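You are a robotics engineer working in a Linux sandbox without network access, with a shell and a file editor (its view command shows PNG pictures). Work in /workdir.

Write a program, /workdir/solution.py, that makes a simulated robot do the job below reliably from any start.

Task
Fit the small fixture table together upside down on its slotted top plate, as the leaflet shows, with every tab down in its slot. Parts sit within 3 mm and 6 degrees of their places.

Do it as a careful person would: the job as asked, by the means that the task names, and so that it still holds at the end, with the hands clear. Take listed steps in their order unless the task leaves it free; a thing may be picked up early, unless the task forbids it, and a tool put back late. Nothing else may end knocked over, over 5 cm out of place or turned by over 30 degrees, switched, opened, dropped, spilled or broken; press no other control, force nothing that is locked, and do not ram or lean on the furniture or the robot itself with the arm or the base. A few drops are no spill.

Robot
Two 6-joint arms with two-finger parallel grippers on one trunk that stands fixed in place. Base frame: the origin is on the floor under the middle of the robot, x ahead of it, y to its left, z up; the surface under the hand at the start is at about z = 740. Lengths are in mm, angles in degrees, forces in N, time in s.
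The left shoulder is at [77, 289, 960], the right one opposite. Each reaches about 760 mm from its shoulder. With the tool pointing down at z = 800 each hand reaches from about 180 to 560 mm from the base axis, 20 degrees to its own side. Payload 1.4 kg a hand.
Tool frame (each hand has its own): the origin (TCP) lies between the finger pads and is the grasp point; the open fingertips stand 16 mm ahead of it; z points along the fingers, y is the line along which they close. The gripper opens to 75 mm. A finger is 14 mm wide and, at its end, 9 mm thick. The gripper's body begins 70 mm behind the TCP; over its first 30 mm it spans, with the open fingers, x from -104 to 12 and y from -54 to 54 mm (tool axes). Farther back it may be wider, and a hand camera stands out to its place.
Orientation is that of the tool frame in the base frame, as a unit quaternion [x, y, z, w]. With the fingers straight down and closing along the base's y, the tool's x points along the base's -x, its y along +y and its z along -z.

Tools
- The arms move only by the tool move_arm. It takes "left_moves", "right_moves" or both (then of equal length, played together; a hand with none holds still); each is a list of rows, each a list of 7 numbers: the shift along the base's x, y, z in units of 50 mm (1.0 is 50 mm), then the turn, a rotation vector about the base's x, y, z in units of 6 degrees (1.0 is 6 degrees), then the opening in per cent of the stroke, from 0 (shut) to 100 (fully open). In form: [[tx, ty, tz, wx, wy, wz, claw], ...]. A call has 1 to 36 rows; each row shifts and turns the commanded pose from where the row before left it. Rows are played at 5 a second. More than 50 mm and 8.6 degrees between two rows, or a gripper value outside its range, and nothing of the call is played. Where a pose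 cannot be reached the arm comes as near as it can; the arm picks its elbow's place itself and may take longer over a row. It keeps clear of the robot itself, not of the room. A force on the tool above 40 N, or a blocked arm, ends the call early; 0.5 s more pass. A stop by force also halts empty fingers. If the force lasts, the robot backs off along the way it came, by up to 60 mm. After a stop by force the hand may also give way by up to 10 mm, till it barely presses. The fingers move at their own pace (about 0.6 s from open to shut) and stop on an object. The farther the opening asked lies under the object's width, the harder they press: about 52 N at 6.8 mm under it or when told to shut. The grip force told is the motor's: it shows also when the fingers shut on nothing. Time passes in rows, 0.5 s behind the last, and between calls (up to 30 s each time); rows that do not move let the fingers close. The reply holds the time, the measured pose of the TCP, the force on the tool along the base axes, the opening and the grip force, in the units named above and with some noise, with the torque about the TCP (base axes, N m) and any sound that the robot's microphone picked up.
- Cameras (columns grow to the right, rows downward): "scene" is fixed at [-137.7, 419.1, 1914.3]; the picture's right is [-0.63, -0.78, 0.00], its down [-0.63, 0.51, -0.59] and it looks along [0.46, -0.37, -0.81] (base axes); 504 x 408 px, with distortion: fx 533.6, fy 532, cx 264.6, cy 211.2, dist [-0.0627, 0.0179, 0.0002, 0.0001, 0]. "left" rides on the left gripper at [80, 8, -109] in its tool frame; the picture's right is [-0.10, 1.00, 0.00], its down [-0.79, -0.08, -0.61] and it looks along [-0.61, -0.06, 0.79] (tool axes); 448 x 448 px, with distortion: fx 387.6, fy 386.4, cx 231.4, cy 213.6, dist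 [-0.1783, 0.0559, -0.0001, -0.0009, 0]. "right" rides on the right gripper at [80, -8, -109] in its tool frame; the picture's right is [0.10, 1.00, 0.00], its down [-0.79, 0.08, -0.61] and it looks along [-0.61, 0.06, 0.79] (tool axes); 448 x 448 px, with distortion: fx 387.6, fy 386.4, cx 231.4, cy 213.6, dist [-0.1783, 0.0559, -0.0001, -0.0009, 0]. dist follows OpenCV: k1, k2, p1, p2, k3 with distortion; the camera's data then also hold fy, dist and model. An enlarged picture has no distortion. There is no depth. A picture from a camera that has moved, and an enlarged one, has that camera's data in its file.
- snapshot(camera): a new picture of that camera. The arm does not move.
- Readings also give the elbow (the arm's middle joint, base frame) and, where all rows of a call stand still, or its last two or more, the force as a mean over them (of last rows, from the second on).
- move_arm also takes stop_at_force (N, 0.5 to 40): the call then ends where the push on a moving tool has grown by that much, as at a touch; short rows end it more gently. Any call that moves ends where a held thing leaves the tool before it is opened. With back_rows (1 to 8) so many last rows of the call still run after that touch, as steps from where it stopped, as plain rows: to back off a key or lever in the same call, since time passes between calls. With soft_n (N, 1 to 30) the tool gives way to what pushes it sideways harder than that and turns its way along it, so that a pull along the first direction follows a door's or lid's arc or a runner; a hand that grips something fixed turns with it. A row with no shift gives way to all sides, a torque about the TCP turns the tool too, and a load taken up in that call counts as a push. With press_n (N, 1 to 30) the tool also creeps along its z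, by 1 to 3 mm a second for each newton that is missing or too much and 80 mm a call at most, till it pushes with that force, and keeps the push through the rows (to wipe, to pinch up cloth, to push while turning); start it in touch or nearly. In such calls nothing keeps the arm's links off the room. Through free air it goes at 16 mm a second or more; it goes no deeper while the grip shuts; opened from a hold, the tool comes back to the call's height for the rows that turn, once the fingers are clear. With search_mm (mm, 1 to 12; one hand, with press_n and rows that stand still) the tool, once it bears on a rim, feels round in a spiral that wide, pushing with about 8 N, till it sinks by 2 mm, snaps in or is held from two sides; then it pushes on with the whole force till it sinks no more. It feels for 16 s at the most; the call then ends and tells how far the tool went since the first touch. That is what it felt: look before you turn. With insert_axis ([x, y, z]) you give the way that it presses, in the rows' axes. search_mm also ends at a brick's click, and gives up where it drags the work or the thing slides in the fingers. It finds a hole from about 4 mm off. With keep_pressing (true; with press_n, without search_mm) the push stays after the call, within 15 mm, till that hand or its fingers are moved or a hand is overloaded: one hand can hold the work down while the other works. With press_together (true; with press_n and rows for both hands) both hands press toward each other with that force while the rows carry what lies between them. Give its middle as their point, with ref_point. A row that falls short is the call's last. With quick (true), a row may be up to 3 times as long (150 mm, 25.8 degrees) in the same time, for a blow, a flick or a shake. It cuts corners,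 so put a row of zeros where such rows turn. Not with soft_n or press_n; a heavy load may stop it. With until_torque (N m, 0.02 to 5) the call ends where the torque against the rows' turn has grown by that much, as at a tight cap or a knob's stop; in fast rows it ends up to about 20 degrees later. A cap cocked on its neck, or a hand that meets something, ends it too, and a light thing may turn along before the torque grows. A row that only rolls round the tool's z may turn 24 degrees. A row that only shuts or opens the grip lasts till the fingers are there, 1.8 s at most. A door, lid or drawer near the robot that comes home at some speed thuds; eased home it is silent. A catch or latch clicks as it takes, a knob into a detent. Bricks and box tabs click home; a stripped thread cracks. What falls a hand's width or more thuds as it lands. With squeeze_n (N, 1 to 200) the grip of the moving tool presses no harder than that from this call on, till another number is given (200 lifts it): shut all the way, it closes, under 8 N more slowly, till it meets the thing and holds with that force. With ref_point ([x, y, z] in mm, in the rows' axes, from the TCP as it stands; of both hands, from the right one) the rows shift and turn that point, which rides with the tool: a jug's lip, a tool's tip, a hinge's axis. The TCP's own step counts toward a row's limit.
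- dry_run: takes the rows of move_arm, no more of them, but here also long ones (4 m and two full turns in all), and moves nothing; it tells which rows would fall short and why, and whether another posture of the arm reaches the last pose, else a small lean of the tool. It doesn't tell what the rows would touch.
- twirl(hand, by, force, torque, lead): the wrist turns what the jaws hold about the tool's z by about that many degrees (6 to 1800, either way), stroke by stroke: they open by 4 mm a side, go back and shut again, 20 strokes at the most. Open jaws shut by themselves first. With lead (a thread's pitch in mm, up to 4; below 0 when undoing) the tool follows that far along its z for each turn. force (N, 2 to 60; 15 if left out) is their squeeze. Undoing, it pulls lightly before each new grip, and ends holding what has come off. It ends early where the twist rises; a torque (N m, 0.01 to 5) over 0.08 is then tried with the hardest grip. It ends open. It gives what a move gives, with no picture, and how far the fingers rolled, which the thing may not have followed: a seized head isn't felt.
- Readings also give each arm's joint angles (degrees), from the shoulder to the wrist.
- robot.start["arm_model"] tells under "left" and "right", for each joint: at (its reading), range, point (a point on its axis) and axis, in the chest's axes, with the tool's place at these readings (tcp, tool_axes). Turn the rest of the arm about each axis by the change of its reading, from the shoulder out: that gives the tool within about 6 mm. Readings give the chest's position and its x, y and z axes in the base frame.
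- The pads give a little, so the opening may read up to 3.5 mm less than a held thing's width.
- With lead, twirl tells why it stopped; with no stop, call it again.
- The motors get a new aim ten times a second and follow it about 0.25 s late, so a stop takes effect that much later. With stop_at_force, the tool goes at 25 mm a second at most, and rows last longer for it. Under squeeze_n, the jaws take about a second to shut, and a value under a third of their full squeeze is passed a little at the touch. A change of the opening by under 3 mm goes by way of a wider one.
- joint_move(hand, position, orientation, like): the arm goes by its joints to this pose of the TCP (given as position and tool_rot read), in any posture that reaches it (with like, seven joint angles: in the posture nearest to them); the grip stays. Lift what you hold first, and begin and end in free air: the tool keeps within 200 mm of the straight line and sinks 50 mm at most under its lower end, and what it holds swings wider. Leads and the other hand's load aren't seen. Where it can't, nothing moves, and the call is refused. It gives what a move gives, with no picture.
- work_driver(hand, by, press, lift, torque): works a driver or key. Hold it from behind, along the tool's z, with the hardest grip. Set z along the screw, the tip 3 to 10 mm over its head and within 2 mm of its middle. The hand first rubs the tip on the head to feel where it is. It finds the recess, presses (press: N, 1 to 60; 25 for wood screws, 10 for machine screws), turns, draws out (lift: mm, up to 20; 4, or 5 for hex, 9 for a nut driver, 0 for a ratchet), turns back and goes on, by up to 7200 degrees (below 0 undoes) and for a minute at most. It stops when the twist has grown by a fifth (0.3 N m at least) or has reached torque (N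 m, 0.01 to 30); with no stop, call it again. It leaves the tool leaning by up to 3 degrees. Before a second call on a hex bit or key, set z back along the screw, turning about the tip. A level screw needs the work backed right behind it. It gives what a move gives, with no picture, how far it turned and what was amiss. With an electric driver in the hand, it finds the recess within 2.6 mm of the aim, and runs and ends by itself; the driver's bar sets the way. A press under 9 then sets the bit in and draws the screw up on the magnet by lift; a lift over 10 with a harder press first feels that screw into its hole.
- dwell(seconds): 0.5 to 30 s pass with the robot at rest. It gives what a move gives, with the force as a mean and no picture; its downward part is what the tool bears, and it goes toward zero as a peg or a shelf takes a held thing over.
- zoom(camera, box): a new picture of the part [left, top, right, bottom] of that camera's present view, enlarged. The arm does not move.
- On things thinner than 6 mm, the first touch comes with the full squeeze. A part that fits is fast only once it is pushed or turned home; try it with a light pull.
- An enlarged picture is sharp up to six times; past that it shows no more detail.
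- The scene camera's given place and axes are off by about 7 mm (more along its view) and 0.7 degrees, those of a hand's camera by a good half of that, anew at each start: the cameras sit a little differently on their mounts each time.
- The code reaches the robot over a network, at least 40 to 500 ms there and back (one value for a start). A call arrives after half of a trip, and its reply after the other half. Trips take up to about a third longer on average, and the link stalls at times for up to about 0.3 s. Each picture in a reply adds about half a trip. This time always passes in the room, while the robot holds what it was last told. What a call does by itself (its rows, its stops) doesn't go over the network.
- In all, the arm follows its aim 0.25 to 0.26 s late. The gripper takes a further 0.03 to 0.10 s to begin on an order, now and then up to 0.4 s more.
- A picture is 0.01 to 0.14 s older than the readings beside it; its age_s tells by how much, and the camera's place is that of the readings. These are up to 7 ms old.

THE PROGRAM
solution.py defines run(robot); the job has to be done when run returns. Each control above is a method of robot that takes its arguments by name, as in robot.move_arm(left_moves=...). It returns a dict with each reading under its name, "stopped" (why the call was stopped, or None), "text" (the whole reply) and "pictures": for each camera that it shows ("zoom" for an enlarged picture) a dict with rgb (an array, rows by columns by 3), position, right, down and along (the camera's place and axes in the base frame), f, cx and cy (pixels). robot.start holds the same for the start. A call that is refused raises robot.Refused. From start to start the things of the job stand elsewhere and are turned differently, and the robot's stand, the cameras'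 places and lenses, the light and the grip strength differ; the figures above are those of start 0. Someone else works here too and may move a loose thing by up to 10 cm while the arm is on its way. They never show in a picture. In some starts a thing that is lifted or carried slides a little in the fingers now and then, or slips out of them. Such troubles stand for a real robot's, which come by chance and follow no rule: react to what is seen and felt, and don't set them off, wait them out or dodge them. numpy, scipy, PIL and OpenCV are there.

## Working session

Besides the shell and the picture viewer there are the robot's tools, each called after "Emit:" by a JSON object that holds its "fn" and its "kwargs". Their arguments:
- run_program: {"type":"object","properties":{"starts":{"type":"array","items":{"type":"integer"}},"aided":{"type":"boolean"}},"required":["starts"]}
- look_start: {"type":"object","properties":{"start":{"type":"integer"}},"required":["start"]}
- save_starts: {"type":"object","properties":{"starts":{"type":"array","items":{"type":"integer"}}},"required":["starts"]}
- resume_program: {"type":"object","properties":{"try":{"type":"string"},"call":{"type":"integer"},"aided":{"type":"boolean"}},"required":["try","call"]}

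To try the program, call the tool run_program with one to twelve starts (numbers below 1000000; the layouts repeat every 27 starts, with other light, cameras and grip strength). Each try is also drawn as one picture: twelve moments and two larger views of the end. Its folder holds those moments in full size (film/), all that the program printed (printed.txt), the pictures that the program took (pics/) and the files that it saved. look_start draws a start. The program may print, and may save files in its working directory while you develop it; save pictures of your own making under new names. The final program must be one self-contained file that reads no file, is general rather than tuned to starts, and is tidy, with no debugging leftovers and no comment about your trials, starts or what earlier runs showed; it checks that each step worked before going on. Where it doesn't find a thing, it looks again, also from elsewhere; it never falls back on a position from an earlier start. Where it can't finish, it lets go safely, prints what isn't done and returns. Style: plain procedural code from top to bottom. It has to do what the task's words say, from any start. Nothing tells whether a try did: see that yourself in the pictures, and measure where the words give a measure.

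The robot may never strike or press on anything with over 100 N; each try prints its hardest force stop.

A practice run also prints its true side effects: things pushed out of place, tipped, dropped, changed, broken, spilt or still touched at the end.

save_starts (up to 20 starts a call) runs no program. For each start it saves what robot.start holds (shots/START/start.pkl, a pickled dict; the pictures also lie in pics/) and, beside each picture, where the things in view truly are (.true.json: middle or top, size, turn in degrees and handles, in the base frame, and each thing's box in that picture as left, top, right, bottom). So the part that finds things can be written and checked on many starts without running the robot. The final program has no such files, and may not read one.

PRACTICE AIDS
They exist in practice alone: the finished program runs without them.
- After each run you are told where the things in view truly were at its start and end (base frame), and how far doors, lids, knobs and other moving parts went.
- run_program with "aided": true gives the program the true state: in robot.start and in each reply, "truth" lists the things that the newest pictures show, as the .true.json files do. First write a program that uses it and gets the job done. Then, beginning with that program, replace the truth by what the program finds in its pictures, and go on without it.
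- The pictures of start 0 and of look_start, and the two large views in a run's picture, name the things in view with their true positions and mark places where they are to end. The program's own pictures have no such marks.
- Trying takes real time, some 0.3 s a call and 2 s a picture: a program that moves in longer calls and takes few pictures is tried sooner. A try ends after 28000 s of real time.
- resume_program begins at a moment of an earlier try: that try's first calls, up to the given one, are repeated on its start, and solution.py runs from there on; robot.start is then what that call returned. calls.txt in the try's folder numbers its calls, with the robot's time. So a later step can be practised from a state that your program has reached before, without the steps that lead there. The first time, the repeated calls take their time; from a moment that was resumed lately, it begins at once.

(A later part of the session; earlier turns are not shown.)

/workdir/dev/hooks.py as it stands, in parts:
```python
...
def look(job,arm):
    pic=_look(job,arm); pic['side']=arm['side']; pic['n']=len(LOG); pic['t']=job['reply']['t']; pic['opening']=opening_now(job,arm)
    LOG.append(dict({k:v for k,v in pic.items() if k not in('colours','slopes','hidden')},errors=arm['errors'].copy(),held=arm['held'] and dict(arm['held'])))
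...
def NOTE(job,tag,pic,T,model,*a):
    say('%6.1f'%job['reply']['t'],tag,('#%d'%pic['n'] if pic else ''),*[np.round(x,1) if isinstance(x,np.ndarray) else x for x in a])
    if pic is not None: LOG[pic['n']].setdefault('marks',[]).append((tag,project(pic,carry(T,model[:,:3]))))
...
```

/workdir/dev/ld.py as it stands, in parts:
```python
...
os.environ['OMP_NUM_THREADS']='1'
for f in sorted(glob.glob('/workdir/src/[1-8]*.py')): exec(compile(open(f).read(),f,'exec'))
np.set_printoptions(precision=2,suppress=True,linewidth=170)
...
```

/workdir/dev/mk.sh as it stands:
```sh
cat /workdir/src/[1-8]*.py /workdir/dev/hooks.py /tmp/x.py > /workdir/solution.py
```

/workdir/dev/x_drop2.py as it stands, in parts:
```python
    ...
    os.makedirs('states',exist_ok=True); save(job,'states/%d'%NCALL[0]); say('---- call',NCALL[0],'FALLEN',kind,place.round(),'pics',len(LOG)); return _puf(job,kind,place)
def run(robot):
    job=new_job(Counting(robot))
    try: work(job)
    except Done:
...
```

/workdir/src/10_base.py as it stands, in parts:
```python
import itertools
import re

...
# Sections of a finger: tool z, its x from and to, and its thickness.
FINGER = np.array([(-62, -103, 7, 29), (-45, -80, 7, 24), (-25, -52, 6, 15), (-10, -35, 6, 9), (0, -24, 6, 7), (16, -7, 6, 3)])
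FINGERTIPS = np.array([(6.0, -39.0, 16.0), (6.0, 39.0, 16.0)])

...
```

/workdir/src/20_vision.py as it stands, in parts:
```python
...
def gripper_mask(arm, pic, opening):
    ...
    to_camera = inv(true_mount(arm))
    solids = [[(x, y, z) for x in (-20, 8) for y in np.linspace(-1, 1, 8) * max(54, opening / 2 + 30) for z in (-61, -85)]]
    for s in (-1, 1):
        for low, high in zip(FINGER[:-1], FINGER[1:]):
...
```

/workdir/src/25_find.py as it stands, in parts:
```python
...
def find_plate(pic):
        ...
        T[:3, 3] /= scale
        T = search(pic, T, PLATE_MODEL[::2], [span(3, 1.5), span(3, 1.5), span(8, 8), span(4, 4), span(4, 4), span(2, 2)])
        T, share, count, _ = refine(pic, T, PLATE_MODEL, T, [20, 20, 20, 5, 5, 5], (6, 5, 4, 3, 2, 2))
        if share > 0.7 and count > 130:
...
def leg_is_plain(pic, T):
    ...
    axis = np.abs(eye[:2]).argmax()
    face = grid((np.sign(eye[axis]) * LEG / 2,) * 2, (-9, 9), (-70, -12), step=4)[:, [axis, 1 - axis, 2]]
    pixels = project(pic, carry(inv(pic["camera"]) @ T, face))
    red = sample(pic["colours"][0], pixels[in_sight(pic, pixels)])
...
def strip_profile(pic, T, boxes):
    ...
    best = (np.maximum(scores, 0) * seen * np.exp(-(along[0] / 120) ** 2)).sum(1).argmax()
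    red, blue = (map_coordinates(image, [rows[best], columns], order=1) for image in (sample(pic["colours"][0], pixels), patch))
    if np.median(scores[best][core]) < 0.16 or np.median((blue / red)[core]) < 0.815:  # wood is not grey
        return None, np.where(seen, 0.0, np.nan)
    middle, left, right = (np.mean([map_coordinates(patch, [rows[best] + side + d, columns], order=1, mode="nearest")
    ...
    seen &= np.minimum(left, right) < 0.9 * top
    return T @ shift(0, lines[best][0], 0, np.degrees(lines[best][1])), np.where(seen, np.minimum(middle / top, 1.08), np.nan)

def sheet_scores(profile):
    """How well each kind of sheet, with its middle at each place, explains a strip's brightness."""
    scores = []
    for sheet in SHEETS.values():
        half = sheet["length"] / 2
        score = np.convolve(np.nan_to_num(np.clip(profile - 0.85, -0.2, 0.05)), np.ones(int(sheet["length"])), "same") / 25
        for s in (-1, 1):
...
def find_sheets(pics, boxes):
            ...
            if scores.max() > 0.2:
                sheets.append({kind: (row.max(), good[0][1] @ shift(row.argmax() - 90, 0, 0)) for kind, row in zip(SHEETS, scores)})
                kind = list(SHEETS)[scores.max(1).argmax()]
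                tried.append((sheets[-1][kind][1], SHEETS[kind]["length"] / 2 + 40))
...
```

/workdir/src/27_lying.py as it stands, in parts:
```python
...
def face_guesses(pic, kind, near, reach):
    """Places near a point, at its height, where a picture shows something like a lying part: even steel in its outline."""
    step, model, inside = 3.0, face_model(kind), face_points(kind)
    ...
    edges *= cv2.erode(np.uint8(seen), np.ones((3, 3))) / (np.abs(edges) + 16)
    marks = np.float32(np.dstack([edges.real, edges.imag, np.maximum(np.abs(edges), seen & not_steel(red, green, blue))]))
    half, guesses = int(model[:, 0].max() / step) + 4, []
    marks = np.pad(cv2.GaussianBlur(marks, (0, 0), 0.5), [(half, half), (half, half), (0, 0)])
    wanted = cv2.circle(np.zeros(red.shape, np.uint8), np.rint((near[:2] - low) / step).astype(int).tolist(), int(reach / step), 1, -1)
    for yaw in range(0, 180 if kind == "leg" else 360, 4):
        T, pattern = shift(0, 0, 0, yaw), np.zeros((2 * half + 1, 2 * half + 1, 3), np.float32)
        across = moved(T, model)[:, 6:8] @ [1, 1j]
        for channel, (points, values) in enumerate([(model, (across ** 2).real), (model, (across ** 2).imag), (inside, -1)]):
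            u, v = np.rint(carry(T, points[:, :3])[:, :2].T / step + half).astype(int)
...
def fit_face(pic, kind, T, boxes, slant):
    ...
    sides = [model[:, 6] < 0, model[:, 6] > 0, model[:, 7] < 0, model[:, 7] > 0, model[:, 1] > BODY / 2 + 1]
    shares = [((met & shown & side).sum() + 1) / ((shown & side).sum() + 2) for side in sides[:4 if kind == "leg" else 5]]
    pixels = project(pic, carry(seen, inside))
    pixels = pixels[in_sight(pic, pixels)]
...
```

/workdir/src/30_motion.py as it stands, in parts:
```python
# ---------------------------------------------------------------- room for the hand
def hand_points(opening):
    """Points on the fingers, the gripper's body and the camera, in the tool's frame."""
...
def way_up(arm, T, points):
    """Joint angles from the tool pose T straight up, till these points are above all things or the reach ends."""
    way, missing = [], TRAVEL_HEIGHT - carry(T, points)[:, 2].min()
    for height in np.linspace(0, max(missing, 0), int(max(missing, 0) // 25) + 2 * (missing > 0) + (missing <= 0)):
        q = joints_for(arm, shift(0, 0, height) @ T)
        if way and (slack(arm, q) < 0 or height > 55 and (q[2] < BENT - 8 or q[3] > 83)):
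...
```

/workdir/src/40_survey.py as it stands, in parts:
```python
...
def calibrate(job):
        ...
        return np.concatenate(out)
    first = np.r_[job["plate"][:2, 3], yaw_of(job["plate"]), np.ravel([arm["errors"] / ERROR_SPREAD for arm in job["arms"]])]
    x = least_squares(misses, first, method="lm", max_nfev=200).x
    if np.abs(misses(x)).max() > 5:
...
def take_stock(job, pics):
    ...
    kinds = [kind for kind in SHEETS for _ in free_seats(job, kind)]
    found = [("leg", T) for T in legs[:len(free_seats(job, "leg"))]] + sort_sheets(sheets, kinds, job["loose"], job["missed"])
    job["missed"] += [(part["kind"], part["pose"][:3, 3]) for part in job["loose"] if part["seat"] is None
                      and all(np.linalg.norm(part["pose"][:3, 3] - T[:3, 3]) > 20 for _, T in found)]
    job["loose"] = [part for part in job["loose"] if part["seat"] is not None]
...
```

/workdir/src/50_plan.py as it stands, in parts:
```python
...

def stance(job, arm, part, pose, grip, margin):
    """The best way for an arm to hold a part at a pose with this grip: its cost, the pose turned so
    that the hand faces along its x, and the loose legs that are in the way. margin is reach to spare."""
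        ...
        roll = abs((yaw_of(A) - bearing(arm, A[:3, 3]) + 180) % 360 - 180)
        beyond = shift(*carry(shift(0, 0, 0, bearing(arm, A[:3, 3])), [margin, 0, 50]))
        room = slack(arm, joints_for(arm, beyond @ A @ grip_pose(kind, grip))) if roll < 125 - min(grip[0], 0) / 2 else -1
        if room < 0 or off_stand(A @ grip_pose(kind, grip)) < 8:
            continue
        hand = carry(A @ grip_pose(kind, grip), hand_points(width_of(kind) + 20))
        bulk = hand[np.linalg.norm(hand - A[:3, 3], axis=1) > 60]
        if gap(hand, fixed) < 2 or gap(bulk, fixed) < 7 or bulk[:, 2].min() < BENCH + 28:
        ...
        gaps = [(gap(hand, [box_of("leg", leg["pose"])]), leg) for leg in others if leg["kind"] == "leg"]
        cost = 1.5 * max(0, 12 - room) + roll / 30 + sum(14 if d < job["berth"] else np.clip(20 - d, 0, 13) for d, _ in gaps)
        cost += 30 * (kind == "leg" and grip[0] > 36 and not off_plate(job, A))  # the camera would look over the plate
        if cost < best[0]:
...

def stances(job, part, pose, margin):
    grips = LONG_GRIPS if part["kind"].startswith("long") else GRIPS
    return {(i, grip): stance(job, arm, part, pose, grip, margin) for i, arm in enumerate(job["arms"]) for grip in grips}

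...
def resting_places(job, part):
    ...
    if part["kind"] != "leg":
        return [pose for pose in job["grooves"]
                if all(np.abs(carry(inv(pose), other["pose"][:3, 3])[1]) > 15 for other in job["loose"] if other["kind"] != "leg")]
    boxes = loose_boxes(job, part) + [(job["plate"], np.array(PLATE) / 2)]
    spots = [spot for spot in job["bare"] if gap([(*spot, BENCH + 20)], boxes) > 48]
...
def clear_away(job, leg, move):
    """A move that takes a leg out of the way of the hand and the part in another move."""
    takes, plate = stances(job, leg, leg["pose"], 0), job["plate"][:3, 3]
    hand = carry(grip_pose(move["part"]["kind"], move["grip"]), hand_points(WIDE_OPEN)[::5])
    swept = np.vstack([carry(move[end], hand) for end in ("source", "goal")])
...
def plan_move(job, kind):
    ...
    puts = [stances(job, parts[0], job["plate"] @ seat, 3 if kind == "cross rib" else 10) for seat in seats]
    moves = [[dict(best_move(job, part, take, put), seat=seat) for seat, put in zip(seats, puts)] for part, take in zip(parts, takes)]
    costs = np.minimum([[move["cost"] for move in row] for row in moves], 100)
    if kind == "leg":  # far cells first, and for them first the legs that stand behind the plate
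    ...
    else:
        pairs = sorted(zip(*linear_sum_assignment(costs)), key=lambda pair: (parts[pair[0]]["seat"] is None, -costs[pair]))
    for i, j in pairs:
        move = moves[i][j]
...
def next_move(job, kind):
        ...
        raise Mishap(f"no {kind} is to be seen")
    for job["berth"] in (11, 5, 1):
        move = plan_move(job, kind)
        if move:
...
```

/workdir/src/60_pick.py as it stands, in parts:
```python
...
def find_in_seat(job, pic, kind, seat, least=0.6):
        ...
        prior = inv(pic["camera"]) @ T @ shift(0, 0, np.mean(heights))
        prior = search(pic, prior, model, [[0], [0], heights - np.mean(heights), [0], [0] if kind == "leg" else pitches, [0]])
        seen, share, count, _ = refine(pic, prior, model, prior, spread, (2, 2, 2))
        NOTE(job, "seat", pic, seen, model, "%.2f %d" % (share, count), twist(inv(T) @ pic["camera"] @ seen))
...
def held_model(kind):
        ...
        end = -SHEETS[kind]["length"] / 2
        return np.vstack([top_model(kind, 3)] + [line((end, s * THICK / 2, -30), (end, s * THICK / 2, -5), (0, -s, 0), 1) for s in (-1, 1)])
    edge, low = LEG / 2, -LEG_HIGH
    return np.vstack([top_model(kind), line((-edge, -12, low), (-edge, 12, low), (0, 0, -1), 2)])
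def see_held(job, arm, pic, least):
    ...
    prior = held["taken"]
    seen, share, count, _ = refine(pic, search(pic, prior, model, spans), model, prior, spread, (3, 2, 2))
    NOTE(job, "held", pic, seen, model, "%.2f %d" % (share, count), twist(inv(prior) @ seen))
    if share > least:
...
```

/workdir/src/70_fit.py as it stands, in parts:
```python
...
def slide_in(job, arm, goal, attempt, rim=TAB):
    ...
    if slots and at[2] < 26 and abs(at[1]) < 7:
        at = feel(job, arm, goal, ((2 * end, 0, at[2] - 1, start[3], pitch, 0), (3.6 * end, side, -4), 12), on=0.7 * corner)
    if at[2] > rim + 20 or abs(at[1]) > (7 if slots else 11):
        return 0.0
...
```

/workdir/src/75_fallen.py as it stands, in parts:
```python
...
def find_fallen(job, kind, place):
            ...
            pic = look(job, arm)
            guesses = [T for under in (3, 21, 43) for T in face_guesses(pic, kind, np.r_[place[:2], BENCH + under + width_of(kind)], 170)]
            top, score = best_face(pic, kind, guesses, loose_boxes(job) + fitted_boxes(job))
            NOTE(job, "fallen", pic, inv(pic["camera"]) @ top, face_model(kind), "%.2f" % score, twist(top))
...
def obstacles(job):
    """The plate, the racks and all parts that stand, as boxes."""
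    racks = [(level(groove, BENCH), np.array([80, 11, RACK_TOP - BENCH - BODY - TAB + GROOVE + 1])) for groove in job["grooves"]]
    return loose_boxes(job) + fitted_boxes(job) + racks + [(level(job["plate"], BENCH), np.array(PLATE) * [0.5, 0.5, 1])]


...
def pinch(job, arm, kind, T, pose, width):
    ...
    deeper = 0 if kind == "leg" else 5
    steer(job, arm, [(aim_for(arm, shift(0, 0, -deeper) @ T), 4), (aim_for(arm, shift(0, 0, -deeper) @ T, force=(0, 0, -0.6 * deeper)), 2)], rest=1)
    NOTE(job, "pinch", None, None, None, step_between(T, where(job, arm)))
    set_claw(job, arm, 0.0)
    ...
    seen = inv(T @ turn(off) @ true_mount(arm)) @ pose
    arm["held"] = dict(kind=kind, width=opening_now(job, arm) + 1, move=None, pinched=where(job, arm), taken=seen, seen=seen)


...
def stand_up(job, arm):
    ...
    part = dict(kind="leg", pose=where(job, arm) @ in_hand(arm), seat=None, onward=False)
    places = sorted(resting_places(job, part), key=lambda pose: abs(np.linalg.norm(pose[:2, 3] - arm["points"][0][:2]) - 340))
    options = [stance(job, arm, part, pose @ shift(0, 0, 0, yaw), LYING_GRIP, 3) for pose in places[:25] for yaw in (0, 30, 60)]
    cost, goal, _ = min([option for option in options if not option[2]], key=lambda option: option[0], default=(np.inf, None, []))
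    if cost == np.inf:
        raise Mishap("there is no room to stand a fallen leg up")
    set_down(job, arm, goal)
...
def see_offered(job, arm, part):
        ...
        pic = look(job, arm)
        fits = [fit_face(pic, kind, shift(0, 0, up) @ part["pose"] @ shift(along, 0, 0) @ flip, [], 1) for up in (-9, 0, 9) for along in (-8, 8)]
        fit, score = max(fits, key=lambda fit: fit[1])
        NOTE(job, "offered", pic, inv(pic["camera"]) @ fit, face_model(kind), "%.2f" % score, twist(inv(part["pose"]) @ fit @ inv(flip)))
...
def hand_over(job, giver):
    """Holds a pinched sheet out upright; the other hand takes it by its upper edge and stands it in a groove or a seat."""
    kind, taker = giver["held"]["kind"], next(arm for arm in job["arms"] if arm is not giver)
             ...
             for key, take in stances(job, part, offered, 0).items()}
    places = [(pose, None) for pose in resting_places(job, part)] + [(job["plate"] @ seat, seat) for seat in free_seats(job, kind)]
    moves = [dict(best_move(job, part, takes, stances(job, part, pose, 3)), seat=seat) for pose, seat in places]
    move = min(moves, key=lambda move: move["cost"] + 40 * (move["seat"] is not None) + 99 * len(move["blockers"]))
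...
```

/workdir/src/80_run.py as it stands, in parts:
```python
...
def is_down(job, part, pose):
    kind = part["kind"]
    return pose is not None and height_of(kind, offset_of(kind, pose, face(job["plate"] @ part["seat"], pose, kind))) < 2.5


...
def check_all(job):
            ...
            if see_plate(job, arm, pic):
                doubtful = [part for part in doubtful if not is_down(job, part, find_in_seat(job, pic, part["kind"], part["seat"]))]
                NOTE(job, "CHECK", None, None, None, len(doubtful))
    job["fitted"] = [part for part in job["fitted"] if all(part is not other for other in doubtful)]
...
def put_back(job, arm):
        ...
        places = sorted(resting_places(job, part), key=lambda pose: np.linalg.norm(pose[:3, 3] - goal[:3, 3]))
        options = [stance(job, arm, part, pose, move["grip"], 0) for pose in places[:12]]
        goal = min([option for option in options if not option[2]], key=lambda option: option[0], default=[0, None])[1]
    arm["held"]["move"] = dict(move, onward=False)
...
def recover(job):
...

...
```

```bash
cd /workdir; cat > /tmp/e.py <<'E'
exec(open('/workdir/dev/ed.py').read())
sub('10_base.py','import itertools\n','''"""Fits the fixture table together upside down on its slotted top plate.

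The hand cameras find the plate and the parts, and the plate serves to learn the errors of both arms.
In the leaflet's order each part is looked at, taken, felt into its seat with the soft joints, and looked
at again to see that it is all the way down. A part that has slipped or fallen is found and stood up again.
Lengths are in mm, angles in degrees, forces in N; a pose is a 4 x 4 matrix.
"""
import itertools
''')
sub('10_base.py','(-10, -35, 6, 9), (0, -24','(-10, -35, 6, 9),\n                   (0, -24')
sub('20_vision.py','''    solids = [[(x, y, z) for x in (-20, 8) for y in np.linspace(-1, 1, 8) * max(54, opening / 2 + 30) for z in (-61, -85)]]
''','''    wide = max(54, opening / 2 + 30)
    solids = [[(x, y, z) for x in (-20, 8) for y in np.linspace(-wide, wide, 8) for z in (-61, -85)]]
''')
sub('25_find.py','''        T = search(pic, T, PLATE_MODEL[::2], [span(3, 1.5), span(3, 1.5), span(8, 8), span(4, 4), span(4, 4), span(2, 2)])
''','''        spans = [span(3, 1.5), span(3, 1.5), span(8, 8), span(4, 4), span(4, 4), span(2, 2)]
        T = search(pic, T, PLATE_MODEL[::2], spans)
''')
sub('25_find.py','''    red, blue = (map_coordinates(image, [rows[best], columns], order=1) for image in (sample(pic["colours"][0], pixels), patch))
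''','''    red, blue = (map_coordinates(image, [rows[best], columns], order=1)
                 for image in (sample(pic["colours"][0], pixels), patch))
''')
sub('25_find.py','''    return T @ shift(0, lines[best][0], 0, np.degrees(lines[best][1])), np.where''','''    offset, slope = lines[best]
    return T @ shift(0, offset, 0, np.degrees(slope)), np.where''')
sub('25_find.py','''    scores = []
    for sheet in SHEETS.values():
        half''','''    scores, bright = [], np.nan_to_num(np.clip(profile - 0.85, -0.2, 0.05))
    for sheet in SHEETS.values():
        half''')
sub('25_find.py','np.convolve(np.nan_to_num(np.clip(profile - 0.85, -0.2, 0.05)), np','np.convolve(bright, np')
sub('25_find.py','shift(row.argmax() - 90, 0, 0)) for kind','shift(row.argmax() - 90, 0, 0))\n                               for kind')
sub('27_lying.py','Places near a point, at its height, where a picture shows something like a lying part: even steel in its outline.','Places near a point, at its height, where a picture shows even steel in the outline of a lying part.')
sub('27_lying.py','''    marks = np.float32(np.dstack([edges.real, edges.imag, np.maximum(np.abs(edges), seen & not_steel(red, green, blue))]))
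''','''    uneven = np.maximum(np.abs(edges), seen & not_steel(red, green, blue))
    marks = np.float32(np.dstack([edges.real, edges.imag, uneven]))
''')
sub('27_lying.py','''    wanted = cv2.circle(np.zeros(red.shape, np.uint8), np.rint((near[:2] - low) / step).astype(int).tolist(), int(reach / step), 1, -1)
''','''    middle = np.rint((near[:2] - low) / step).astype(int).tolist()
    wanted = cv2.circle(np.zeros(red.shape, np.uint8), middle, int(reach / step), 1, -1)
''')
sub('27_lying.py','''        across = moved(T, model)[:, 6:8] @ [1, 1j]
        for channel, (points, values) in enumerate([(model, (across ** 2).real), (model, (across ** 2).imag), (inside, -1)]):''','''        across = (moved(T, model)[:, 6:8] @ [1, 1j]) ** 2
        for channel, (points, values) in enumerate([(model, across.real), (model, across.imag), (inside, -1)]):''')
sub('27_lying.py','((shown & side).sum() + 2) for side','((shown & side).sum() + 2)\n              for side')
sub('40_survey.py','''yaw_of(job["plate"]), np.ravel([arm''','''yaw_of(job["plate"]),
                  np.ravel([arm''')
sub('40_survey.py','''"leg"))]] + sort_sheets(''','''"leg"))]]
    found += sort_sheets(''')
sub('50_plan.py','''        beyond = shift(*carry(shift(0, 0, 0, bearing(arm, A[:3, 3])), [margin, 0, 50]))
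        room = slack(arm, joints_for(arm, beyond @ A @ grip_pose(kind, grip))) if roll < 125 - min(grip[0], 0) / 2 else -1
        if room < 0 or off_stand(A @ grip_pose(kind, grip)) < 8:
            continue
        hand = carry(A @ grip_pose(kind, grip), hand_points(width_of(kind) + 20))
''','''        T = A @ grip_pose(kind, grip)
        beyond = shift(*carry(shift(0, 0, 0, bearing(arm, A[:3, 3])), [margin, 0, 50]))
        room = slack(arm, joints_for(arm, beyond @ T)) if roll < 125 - min(grip[0], 0) / 2 else -1
        if room < 0 or off_stand(T) < 8:
            continue
        hand = carry(T, hand_points(width_of(kind) + 20))
''')
sub('50_plan.py','''roll / 30 + sum(14''','''roll / 30
        cost += sum(14''')
sub('50_plan.py','''grip, margin) for i, arm in''','''grip, margin)
            for i, arm in''')
sub('50_plan.py','''        return [pose for pose in job["grooves"]
                if all(np.abs(carry(inv(pose), other["pose"][:3, 3])[1]) > 15 for other in job["loose"] if other["kind"] != "leg")]
''','''        sheets = [other["pose"][:3, 3] for other in job["loose"] if other["kind"] != "leg"]
        return [pose for pose in job["grooves"] if all(abs(carry(inv(pose), place)[1]) > 15 for place in sheets)]
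''')
sub('50_plan.py','zip(seats, puts)] for part, take','zip(seats, puts)]\n             for part, take')
sub('50_plan.py','''linear_sum_assignment(costs)), key=lambda pair: (parts''','''linear_sum_assignment(costs)),
                       key=lambda pair: (parts''')
sub('50_plan.py','''    for job["berth"] in (11, 5, 1):
        move''','''    for berth in (11, 5, 1):
        job["berth"] = berth
        move''')
sub('60_pick.py','''        prior = search(pic, prior, model, [[0], [0], heights - np.mean(heights), [0], [0] if kind == "leg" else pitches, [0]])
''','''        spans = [[0], [0], heights - np.mean(heights), [0], [0] if kind == "leg" else pitches, [0]]
        prior = search(pic, prior, model, spans)
''')
sub('60_pick.py','''        return np.vstack([top_model(kind, 3)] + [line((end, s * THICK / 2, -30), (end, s * THICK / 2, -5), (0, -s, 0), 1) for s in (-1, 1)])
''','''        ends = [line((end, s * THICK / 2, -30), (end, s * THICK / 2, -5), (0, -s, 0), 1) for s in (-1, 1)]
        return np.vstack([top_model(kind, 3)] + ends)
''')
sub('70_fit.py','''        at = feel(job, arm, goal, ((2 * end, 0, at[2] - 1, start[3], pitch, 0), (3.6 * end, side, -4), 12), on=0.7 * corner)
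''','''        along = (2 * end, 0, at[2] - 1, start[3], pitch, 0)
        at = feel(job, arm, goal, (along, (3.6 * end, side, -4), 12), on=0.7 * corner)
''')
sub('75_fallen.py','''            guesses = [T for under in (3, 21, 43) for T in face_guesses(pic, kind, np.r_[place[:2], BENCH + under + width_of(kind)], 170)]
''','''            heights = BENCH + width_of(kind) + np.array([3, 21, 43])  # on the bench, on a rack, on the ribs
            guesses = [guess for z in heights for guess in face_guesses(pic, kind, np.r_[place[:2], z], 170)]
''')
sub('75_fallen.py','''    racks = [(level(groove, BENCH), np.array([80, 11, RACK_TOP - BENCH - BODY - TAB + GROOVE + 1])) for groove in job["grooves"]]
    return loose_boxes(job) + fitted_boxes(job) + racks + [(level(job["plate"], BENCH), np.array(PLATE) * [0.5, 0.5, 1])]
''','''    wood = np.array([80, 11, RACK_TOP - BENCH - BODY - TAB + GROOVE + 1])
    racks = [(level(groove, BENCH), wood) for groove in job["grooves"]]
    plate = (level(job["plate"], BENCH), np.array(PLATE) * [0.5, 0.5, 1])
    return loose_boxes(job) + fitted_boxes(job) + racks + [plate]
''')
sub('75_fallen.py','''    steer(job, arm, [(aim_for(arm, shift(0, 0, -deeper) @ T), 4), (aim_for(arm, shift(0, 0, -deeper) @ T, force=(0, 0, -0.6 * deeper)), 2)], rest=1)
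''','''    low = shift(0, 0, -deeper) @ T
    steer(job, arm, [(aim_for(arm, low), 4), (aim_for(arm, low, force=(0, 0, -0.6 * deeper)), 2)], rest=1)
''')
sub('75_fallen.py','''pinched=where(job, arm), taken=seen''','''pinched=where(job, arm),
                       taken=seen''')
sub('75_fallen.py','''    places = sorted(resting_places(job, part), key=lambda pose: abs(np.linalg.norm(pose[:2, 3] - arm["points"][0][:2]) - 340))
    options = [stance(job, arm, part, pose @ shift(0, 0, 0, yaw), LYING_GRIP, 3) for pose in places[:25] for yaw in (0, 30, 60)]
    cost, goal, _ = min([option for option in options if not option[2]], key=lambda option: option[0], default=(np.inf, None, []))
    if cost == np.inf:
''','''    places = resting_places(job, part)
    places.sort(key=lambda pose: abs(np.linalg.norm(pose[:2, 3] - arm["points"][0][:2]) - 340))
    poses = [pose @ shift(0, 0, 0, yaw) for pose in places[:25] for yaw in (0, 30, 60)]
    goal = handiest([stance(job, arm, part, pose, LYING_GRIP, 3) for pose in poses])
    if goal is None:
''')
sub('80_run.py','''        options = [stance(job, arm, part, pose, move["grip"], 0) for pose in places[:12]]
        goal = min([option for option in options if not option[2]], key=lambda option: option[0], default=[0, None])[1]
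''','''        goal = handiest([stance(job, arm, part, pose, move["grip"], 0) for pose in places[:12]])
''')
sub('50_plan.py','''def stances(''','''def handiest(options):
    """The pose of the best of these stances that has no leg in its way, or None."""
    free = [(cost, pose) for cost, pose, blockers in options if not blockers]
    return min(free, key=lambda option: option[0])[1] if free else None


def stances(''')
sub('75_fallen.py','''        fits = [fit_face(pic, kind, shift(0, 0, up) @ part["pose"] @ shift(along, 0, 0) @ flip, [], 1) for up in''','''        fits = [fit_face(pic, kind, shift(0, 0, up) @ part["pose"] @ shift(along, 0, 0) @ flip, [], 1)
                for up in''')
sub('75_fallen.py','Holds a pinched sheet out upright; the other hand takes it by its upper edge and stands it in a groove or a seat.','Holds a pinched sheet out upright; the other hand takes its upper edge and stands it in a groove or a seat.')
sub('75_fallen.py','''resting_places(job, part)] + [(job["plate"] @ seat''','''resting_places(job, part)]
    places += [(job["plate"] @ seat''')
sub('80_run.py','''    kind = part["kind"]
    return pose is not None and height_of(kind, offset_of(kind, pose, face(job["plate"] @ part["seat"], pose, kind))) < 2.5
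''','''    """Whether a part that is seen at this pose, if at all, is all the way down in its seat."""
    kind, seat = part["kind"], job["plate"] @ part["seat"]
    return pose is not None and height_of(kind, offset_of(kind, pose, face(seat, pose, kind))) < 2.5
''')
sub('80_run.py','''for part in doubtful if not is_down''','''for part in doubtful
                            if not is_down''')
sub('80_run.py','''for part in job["loose"] if part["kind"] == kind and part["seat"] is not None and''','''for part in job["loose"]
                if part["kind"] == kind and part["seat"] is not None and''')
sub('80_run.py','''            put_back(job, arm) if arm["held"]["move"] else lay_down(job, arm)
''','''            if arm["held"]["move"]:
                put_back(job, arm)
            else:
                lay_down(job, arm)
''')
cut('80_run.py','def new_job','def work','''def new_job(robot):
    """All that is known of the job; poses are in the base frame, seats in the plate's."""
    return dict(robot=robot, reply=robot.start, arms=[make_arm(robot.start, side) for side in HANDS],
                plate=None,  # the plate's pose
                loose=[], fitted=[],  # the parts
                grooves=[], bare=[],  # where sheets and legs can be set down
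                missed=[], failed=[],  # where parts were lost, and the grips that failed
                berth=11,  # how closely the hand may pass a loose leg
                move=None,  # the move under way
                stale=True, surveys=0)  # whether a survey is due, and how many there were


''')
E
python3 /tmp/e.py
cat > dev/final.py <<'E'
import glob,re,ast,sys
s=''.join(open(f).read() for f in sorted(glob.glob('/workdir/src/[1-8]*.py')))
s=''.join(l for l in s.splitlines(True) if 'NOTE(' not in l)
s=s.replace('def work(job):\n','def run(robot):\n    job = new_job(robot)\n')
s=s.replace('''        seen, share, count, _ = refine(pic, search(pic, prior, model, spans), model, prior, spread, (3, 2, 2))''','XX')
s=s.replace('''    seen, share, count, _ = refine(pic, search(pic, prior, model, spans), model, prior, spread, (3, 2, 2))''','''    seen, share, _, _ = refine(pic, search(pic, prior, model, spans), model, prior, spread, (3, 2, 2))''')
t=ast.parse(s); import builtins
top={n.name for n in t.body if isinstance(n,(ast.FunctionDef,ast.ClassDef))}|{x.id for n in t.body if isinstance(n,ast.Assign) for x in ast.walk(n) if isinstance(x,ast.Name) and isinstance(x.ctx,ast.Store)}|{(a.asname or a.name) for n in t.body if isinstance(n,(ast.Import,ast.ImportFrom)) for a in n.names}
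loads={x.id for x in ast.walk(t) if isinstance(x,ast.Name) and isinstance(x.ctx,ast.Load)}
print('unused top:',top-loads)
for f in t.body:
    if isinstance(f,ast.FunctionDef):
        st={x.id for x in ast.walk(f) if isinstance(x,ast.Name) and isinstance(x.ctx,ast.Store)}|{x.arg for x in ast.walk(f) if isinstance(x,ast.arg)}|{x.name for x in ast.walk(f) if isinstance(x,(ast.FunctionDef,ast.ExceptHandler)) and x is not f and x.name}
        ld={x.id for x in ast.walk(f) if isinstance(x,ast.Name) and isinstance(x.ctx,ast.Load)}
        if st-ld-{'_'}: print('unused in',f.name,st-ld-{'_'})
        if ld-st-top-set(dir(builtins)): print('UNDEFINED in',f.name,ld-st-top-set(dir(builtins)))
        if st&top: print('shadow in',f.name,st&top)
for i,l in enumerate(s.splitlines()):
    if len(l)>120: print('long',i+1,len(l))
open(sys.argv[1],'w').write(s); print(len(s.splitlines()),'lines')
E
python3 dev/final.py /tmp/final.py
```

```text
unused top: {'run'}
shadow in turn {'x'}
shadow in shift {'x', 'y'}
shadow in tool_pose {'tilt', 'x', 'y'}
shadow in off_stand {'x', 'y'}
shadow in project {'x', 'y'}
shadow in gripper_mask {'x', 'y'}
shadow in rectangle {'outward', 'x', 'y'}
shadow in plate_model {'x', 'y'}
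shadow in top_model {'x'}
shadow in find_edges {'peaks'}
shadow in refine {'x'}
shadow in lay_flat {'x', 'y'}
shadow in plate_pattern {'x', 'y'}
shadow in leg_guesses {'x', 'y'}
shadow in leg_is_plain {'face'}
shadow in sheet_scores {'x'}
shadow in way_up {'missing'}
shadow in fan_pose {'tilt'}
shadow in fan_views {'tilt'}
shadow in calibrate {'x'}
shadow in study_plate {'tilt'}
shadow in seats_of {'x', 'y'}
shadow in grip_pose {'tilt'}
shadow in best_move {'tilt'}
unused in clear_away {'plate'}
shadow in go_to_view {'tilt'}
unused in see_held {'job'}
shadow in slide_in {'x', 'y'}
shadow in is_caught {'x', 'y'}
shadow in drop_into_cell {'x', 'y'}
shadow in on_tips {'tilt'}
shadow in pinches {'tilt'}
shadow in drag_clear {'tilt'}
2105 lines
```

```bash
cd /workdir; cat > /tmp/e.py <<'E'
exec(open('/workdir/dev/ed.py').read())
import re
def rs(f,a,b):
    f='/workdir/src/'+f; s=open(f).read(); assert re.search(a,s),(f,a); open(f,'w').write(re.sub(a,b,s))
rs('20_vision.py',r'\boutward\b','sense')
rs('20_vision.py',r'\bpeaks\b','tops')
sub('25_find.py','    face = grid((np.sign','    wall = grid((np.sign')
sub('25_find.py','@ T, face))','@ T, wall))')
cut('30_motion.py','    way, missing = []','        q = joints_for(arm, shift(0, 0, height)','''    way, rise = [], TRAVEL_HEIGHT - carry(T, points)[:, 2].min()
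    for height in np.linspace(0, rise, int(rise // 25) + 2) if rise > 0 else [0]:
''')
sub('50_plan.py','''    takes, plate = stances(job, leg, leg["pose"], 0), job["plate"][:3, 3]
''','''    takes = stances(job, leg, leg["pose"], 0)
''')
for f in ('60_pick.py','70_fit.py'): rs(f,r'see_held\(job, arm','see_held(arm')
sub('60_pick.py','NOTE(job, "held"','NOTE(None, "held"')
s=open('/workdir/dev/hooks.py').read()
s=s.replace("    pic=_look(job,arm);","    JOB[:]=[job]; pic=_look(job,arm);").replace("LOG=[];","JOB=[]; LOG=[];").replace("    say('%6.1f'%job","    job=job or JOB[0]\n    say('%6.1f'%job")
open('/workdir/dev/hooks.py','w').write(s)
E
python3 /tmp/e.py; python3 dev/final.py /tmp/final.py | grep -v "{'x'}\|{'x', 'y'}\|{'y', 'x'}\|{'tilt'}"; grep -n "sense" src/*.py
cat > dev/plan_rand.py <<'E'
import sys
sys.argv,ARGS=sys.argv[:1],sys.argv[1:]
__name__='x'
exec(open('/workdir/dev/plan_test.py').read())
def rand_job(seed):
    rng=np.random.default_rng(seed); n=int(rng.integers(27)); job=make(n)
    px,py=LAY[n]['P']; job['loose']=job['loose'][:10]
    boxes=[(shift(px,py,746),np.array([85,125,50])),(shift(px+15,py+270,746),np.array([114,90,50])),(shift(px+55,py-285,746),np.array([80,120,50]))]
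    legs=[]
    while len(legs)<4:
        p=np.array([rng.uniform(px-175,px+200),rng.uniform(py-510,py+70),760])
        r=min(np.hypot(p[0]-60,p[1]-s*300) for s in(-1,1))
        if p[0]<215 or r>630 or gap([p],boxes)<(26 if p[0]<px+100 else 26) or any(np.linalg.norm(p-l)<57 for l in legs): continue
        if p[0]>px+165 and p[1]>py-330: continue
        if p[0]>px+60 and rng.random()<0.5: continue
        legs.append(p)
    job['loose']+=[dict(kind='leg',pose=shift(p[0],p[1],830,rng.uniform(0,90)),seat=None,onward=False) for p in legs]
    for arm in job['arms']: arm['errors']=rng.normal(size=len(ERROR_SPREAD))*ERROR_SPREAD*0.7
    return n,job,legs
PIC=run_of('055_start214')[1][15]
def view_ok(job,arm,kind,pose):
    got=[]
    global travel
    travel=lambda job,arm,T,o=None: got.append(T)
    go_to_view(job,arm,kind,pose)
    px=project(PIC,carry(inv(got[0]@true_mount(arm))@pose,top_model(kind)[:,:3]))
    return ((px>6)&(px<[442,330])).all(1).mean(),slack(arm,joints_for(arm,got[0]))
if 1:
  for seed in range(int(ARGS[0]),int(ARGS[1])):
    n,job,legs=rand_job(seed); out=[]; t0=time.time()
    try:
      for kind in KINDS:
        k=0
        while any(p['kind']==kind for p in job['loose']):
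            m=next_move(job,kind); p=m['part']; k+=1
            if k>12: raise Mishap('loop')
            tag=m['arm']['side'][0].upper()+str(m['grip'][0])+'o'*(m['grip'][1]>0)+'(%d)'%m['cost']
            v,sl=view_ok(job,m['arm'],p['kind'],m['source'])
            if v<0.9 or sl<0: tag+='VIEW%.1f/%d'%(v,sl)
            if job['berth']<11: tag+='B%d'%job['berth']
            if m['seat'] is None or m['onward']: p.update(pose=m['goal'],seat=m['seat'],onward=m['onward']); out.append('*%s%s>%d,%d'%(p['kind'][:1],tag,*m['goal'][:2,3]))
            else: job['loose']=[o for o in job['loose'] if o is not p]; job['fitted'].append(dict(p,seat=m['seat'])); out.append(tag)
        out.append('|')
    except Mishap as e: out.append('FAIL '+str(e))
    print(seed,LAY[n]['P'],[tuple(map(int,l[:2])) for l in legs],' '.join(out),'%ds'%(time.time()-t0),flush=True)
E
(timeout 3000 python3 dev/plan_rand.py 0 100 > /tmp/pr0.txt 2>&1 &) ; sleep 100; cat /tmp/pr0.txt
```

```text
unused top: {'run'}
shadow in tool_pose {'y', 'x', 'tilt'}
2105 lines
src/20_vision.py:71:def rectangle(x, y, z, long_x, long_y, step, sense=1, signed=0, trim=0.8):
src/20_vision.py:74:        rows.append(line((x + s * a, y - b + trim, z), (x + s * a, y + b - trim, z), (s * sense, 0, 0), step, signed))
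src/20_vision.py:75:        rows.append(line((x - a + trim, y + s * b, z), (x + a - trim, y + s * b, z), (0, s * sense, 0), step, signed))
src/20_vision.py:84:    rows = [rectangle(0, 0, 0, *PLATE[:2], 9, sense=-1, signed=1)]
src/20_vision.py:103:        return np.vstack([rectangle(0, 0, 0, LEG, LEG, step / 2, sense=-1, trim=3.5),
src/20_vision.py:108:    return np.vstack([rectangle((a + b) / 2, 0, 0, b - a, 4.6 if sheet["notches"] else 5.1, step, sense=-1, trim=1.0)
```

```bash
sleep 45; cat /tmp/pr0.txt; top -bn1 | head -10 | tail -5
```

```text
  PID USER      PR  NI    VIRT    RES    SHR S  %CPU  %MEM     TIME+ COMMAND
 5313 agent     20   0  417232 101264  52872 R  97.5   2.5   2:28.34 python3.13
  966 root      20   0   21868  16264   5544 S   4.9   0.4   4:48.78 python3.13
 5315 root      20   0       0      0      0 I   4.9   0.0   0:00.42 kdamond.0
```

```bash
cd /workdir; cat /tmp/pr0.txt; time timeout 200 python3 dev/plan_test.py 25; cat /tmp/pr0.txt
```

```text
25 (389.0, 60.0) L20(2) L20(1) | R12(4) R12(4) R28(4) R20(1) | L20(2) L20(2) | R42(23) R5(8) | R5(16) L20(2) R20(2) L20(1) | leaf 99 39s
real	0m41.083s
user	0m39.899s
sys	0m0.168s
```

```bash
cd /workdir; cat /tmp/pr0.txt; pkill -f plan_rand; timeout 60 python3 -c "
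import faulthandler,sys; faulthandler.dump_traceback_later(25,exit=True); sys.argv=['a','0','1']; exec(open('dev/plan_rand.py').read())" 2>&1 | tail -20
```

```text
0 (489.0, 110.0) [(415, -376), (320, 71), (472, -383), (360, -11)] L20(2) L20(2) | R48(28) *lL20(0)>329,280 L42(17) *lR20(2)>329,-145 R35(6) R20(2) | L35(16) L20(2) | *sR20(24)>489,-6 L20(1) R20(1) | L20(0) L20(1) R35(19)B5 R20(2) | 194s
Timeout (0:00:25)!
Thread 0x00007fce75f2d780 (most recent call first):
  File "/workdir/src/10_base.py", line 108 in grid
  File "/workdir/src/30_motion.py", line 10 in hand_points
  File "/workdir/src/50_plan.py", line 50 in stance
  File "/workdir/src/50_plan.py", line 72 in stances
  File "/workdir/src/50_plan.py", line 120 in clear_away
  File "/workdir/src/50_plan.py", line 146 in plan_move
  File "/workdir/src/50_plan.py", line 158 in next_move
  File "<string>", line 35 in <module>
  File "<string>", line 2 in <module>
```

```bash
cd /workdir; cat > /tmp/e.py <<'E'
exec(open('/workdir/dev/ed.py').read())
sub('10_base.py','import re\n','import re\nfrom functools import lru_cache\n')
sub('30_motion.py','def hand_points','@lru_cache\ndef hand_points')
E
python3 /tmp/e.py; (timeout 6000 python3 dev/plan_rand.py 1 100 > /tmp/pr0.txt 2>&1 &) 
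(echo "KINDSET=['leg']; ONPLATE=0.3; WHEN='leg'; STOP=False"; cat dev/x_drop2.py) > /tmp/x.py
cat > /tmp/x.py <<'E'
def run(robot):
    global KINDSET,WHEN
    rng=np.random.default_rng(int(robot.start['pictures']['left']['rgb'].sum())%100000)
    WHEN=['long rib','cross rib','cross rib','long apron','short apron','leg','leg'][rng.integers(7)]; KINDSET=[WHEN]
    if abs(robot.start['left_position'][0]-NOFORCE)<0: WHEN=None
    return _run(robot)
E
(echo "ONPLATE=0.25; STOP=False; NOFORCE=0"; sed 's/^def run(/def _run(/' dev/x_drop2.py; cat /tmp/x.py) > /tmp/x2.py; cp /tmp/x2.py /tmp/x.py; cp /tmp/x.py dev/x_drop3.py; sh dev/mk.sh; python3 -c "import ast;ast.parse(open('solution.py').read())"
```

```text
(no output)
```

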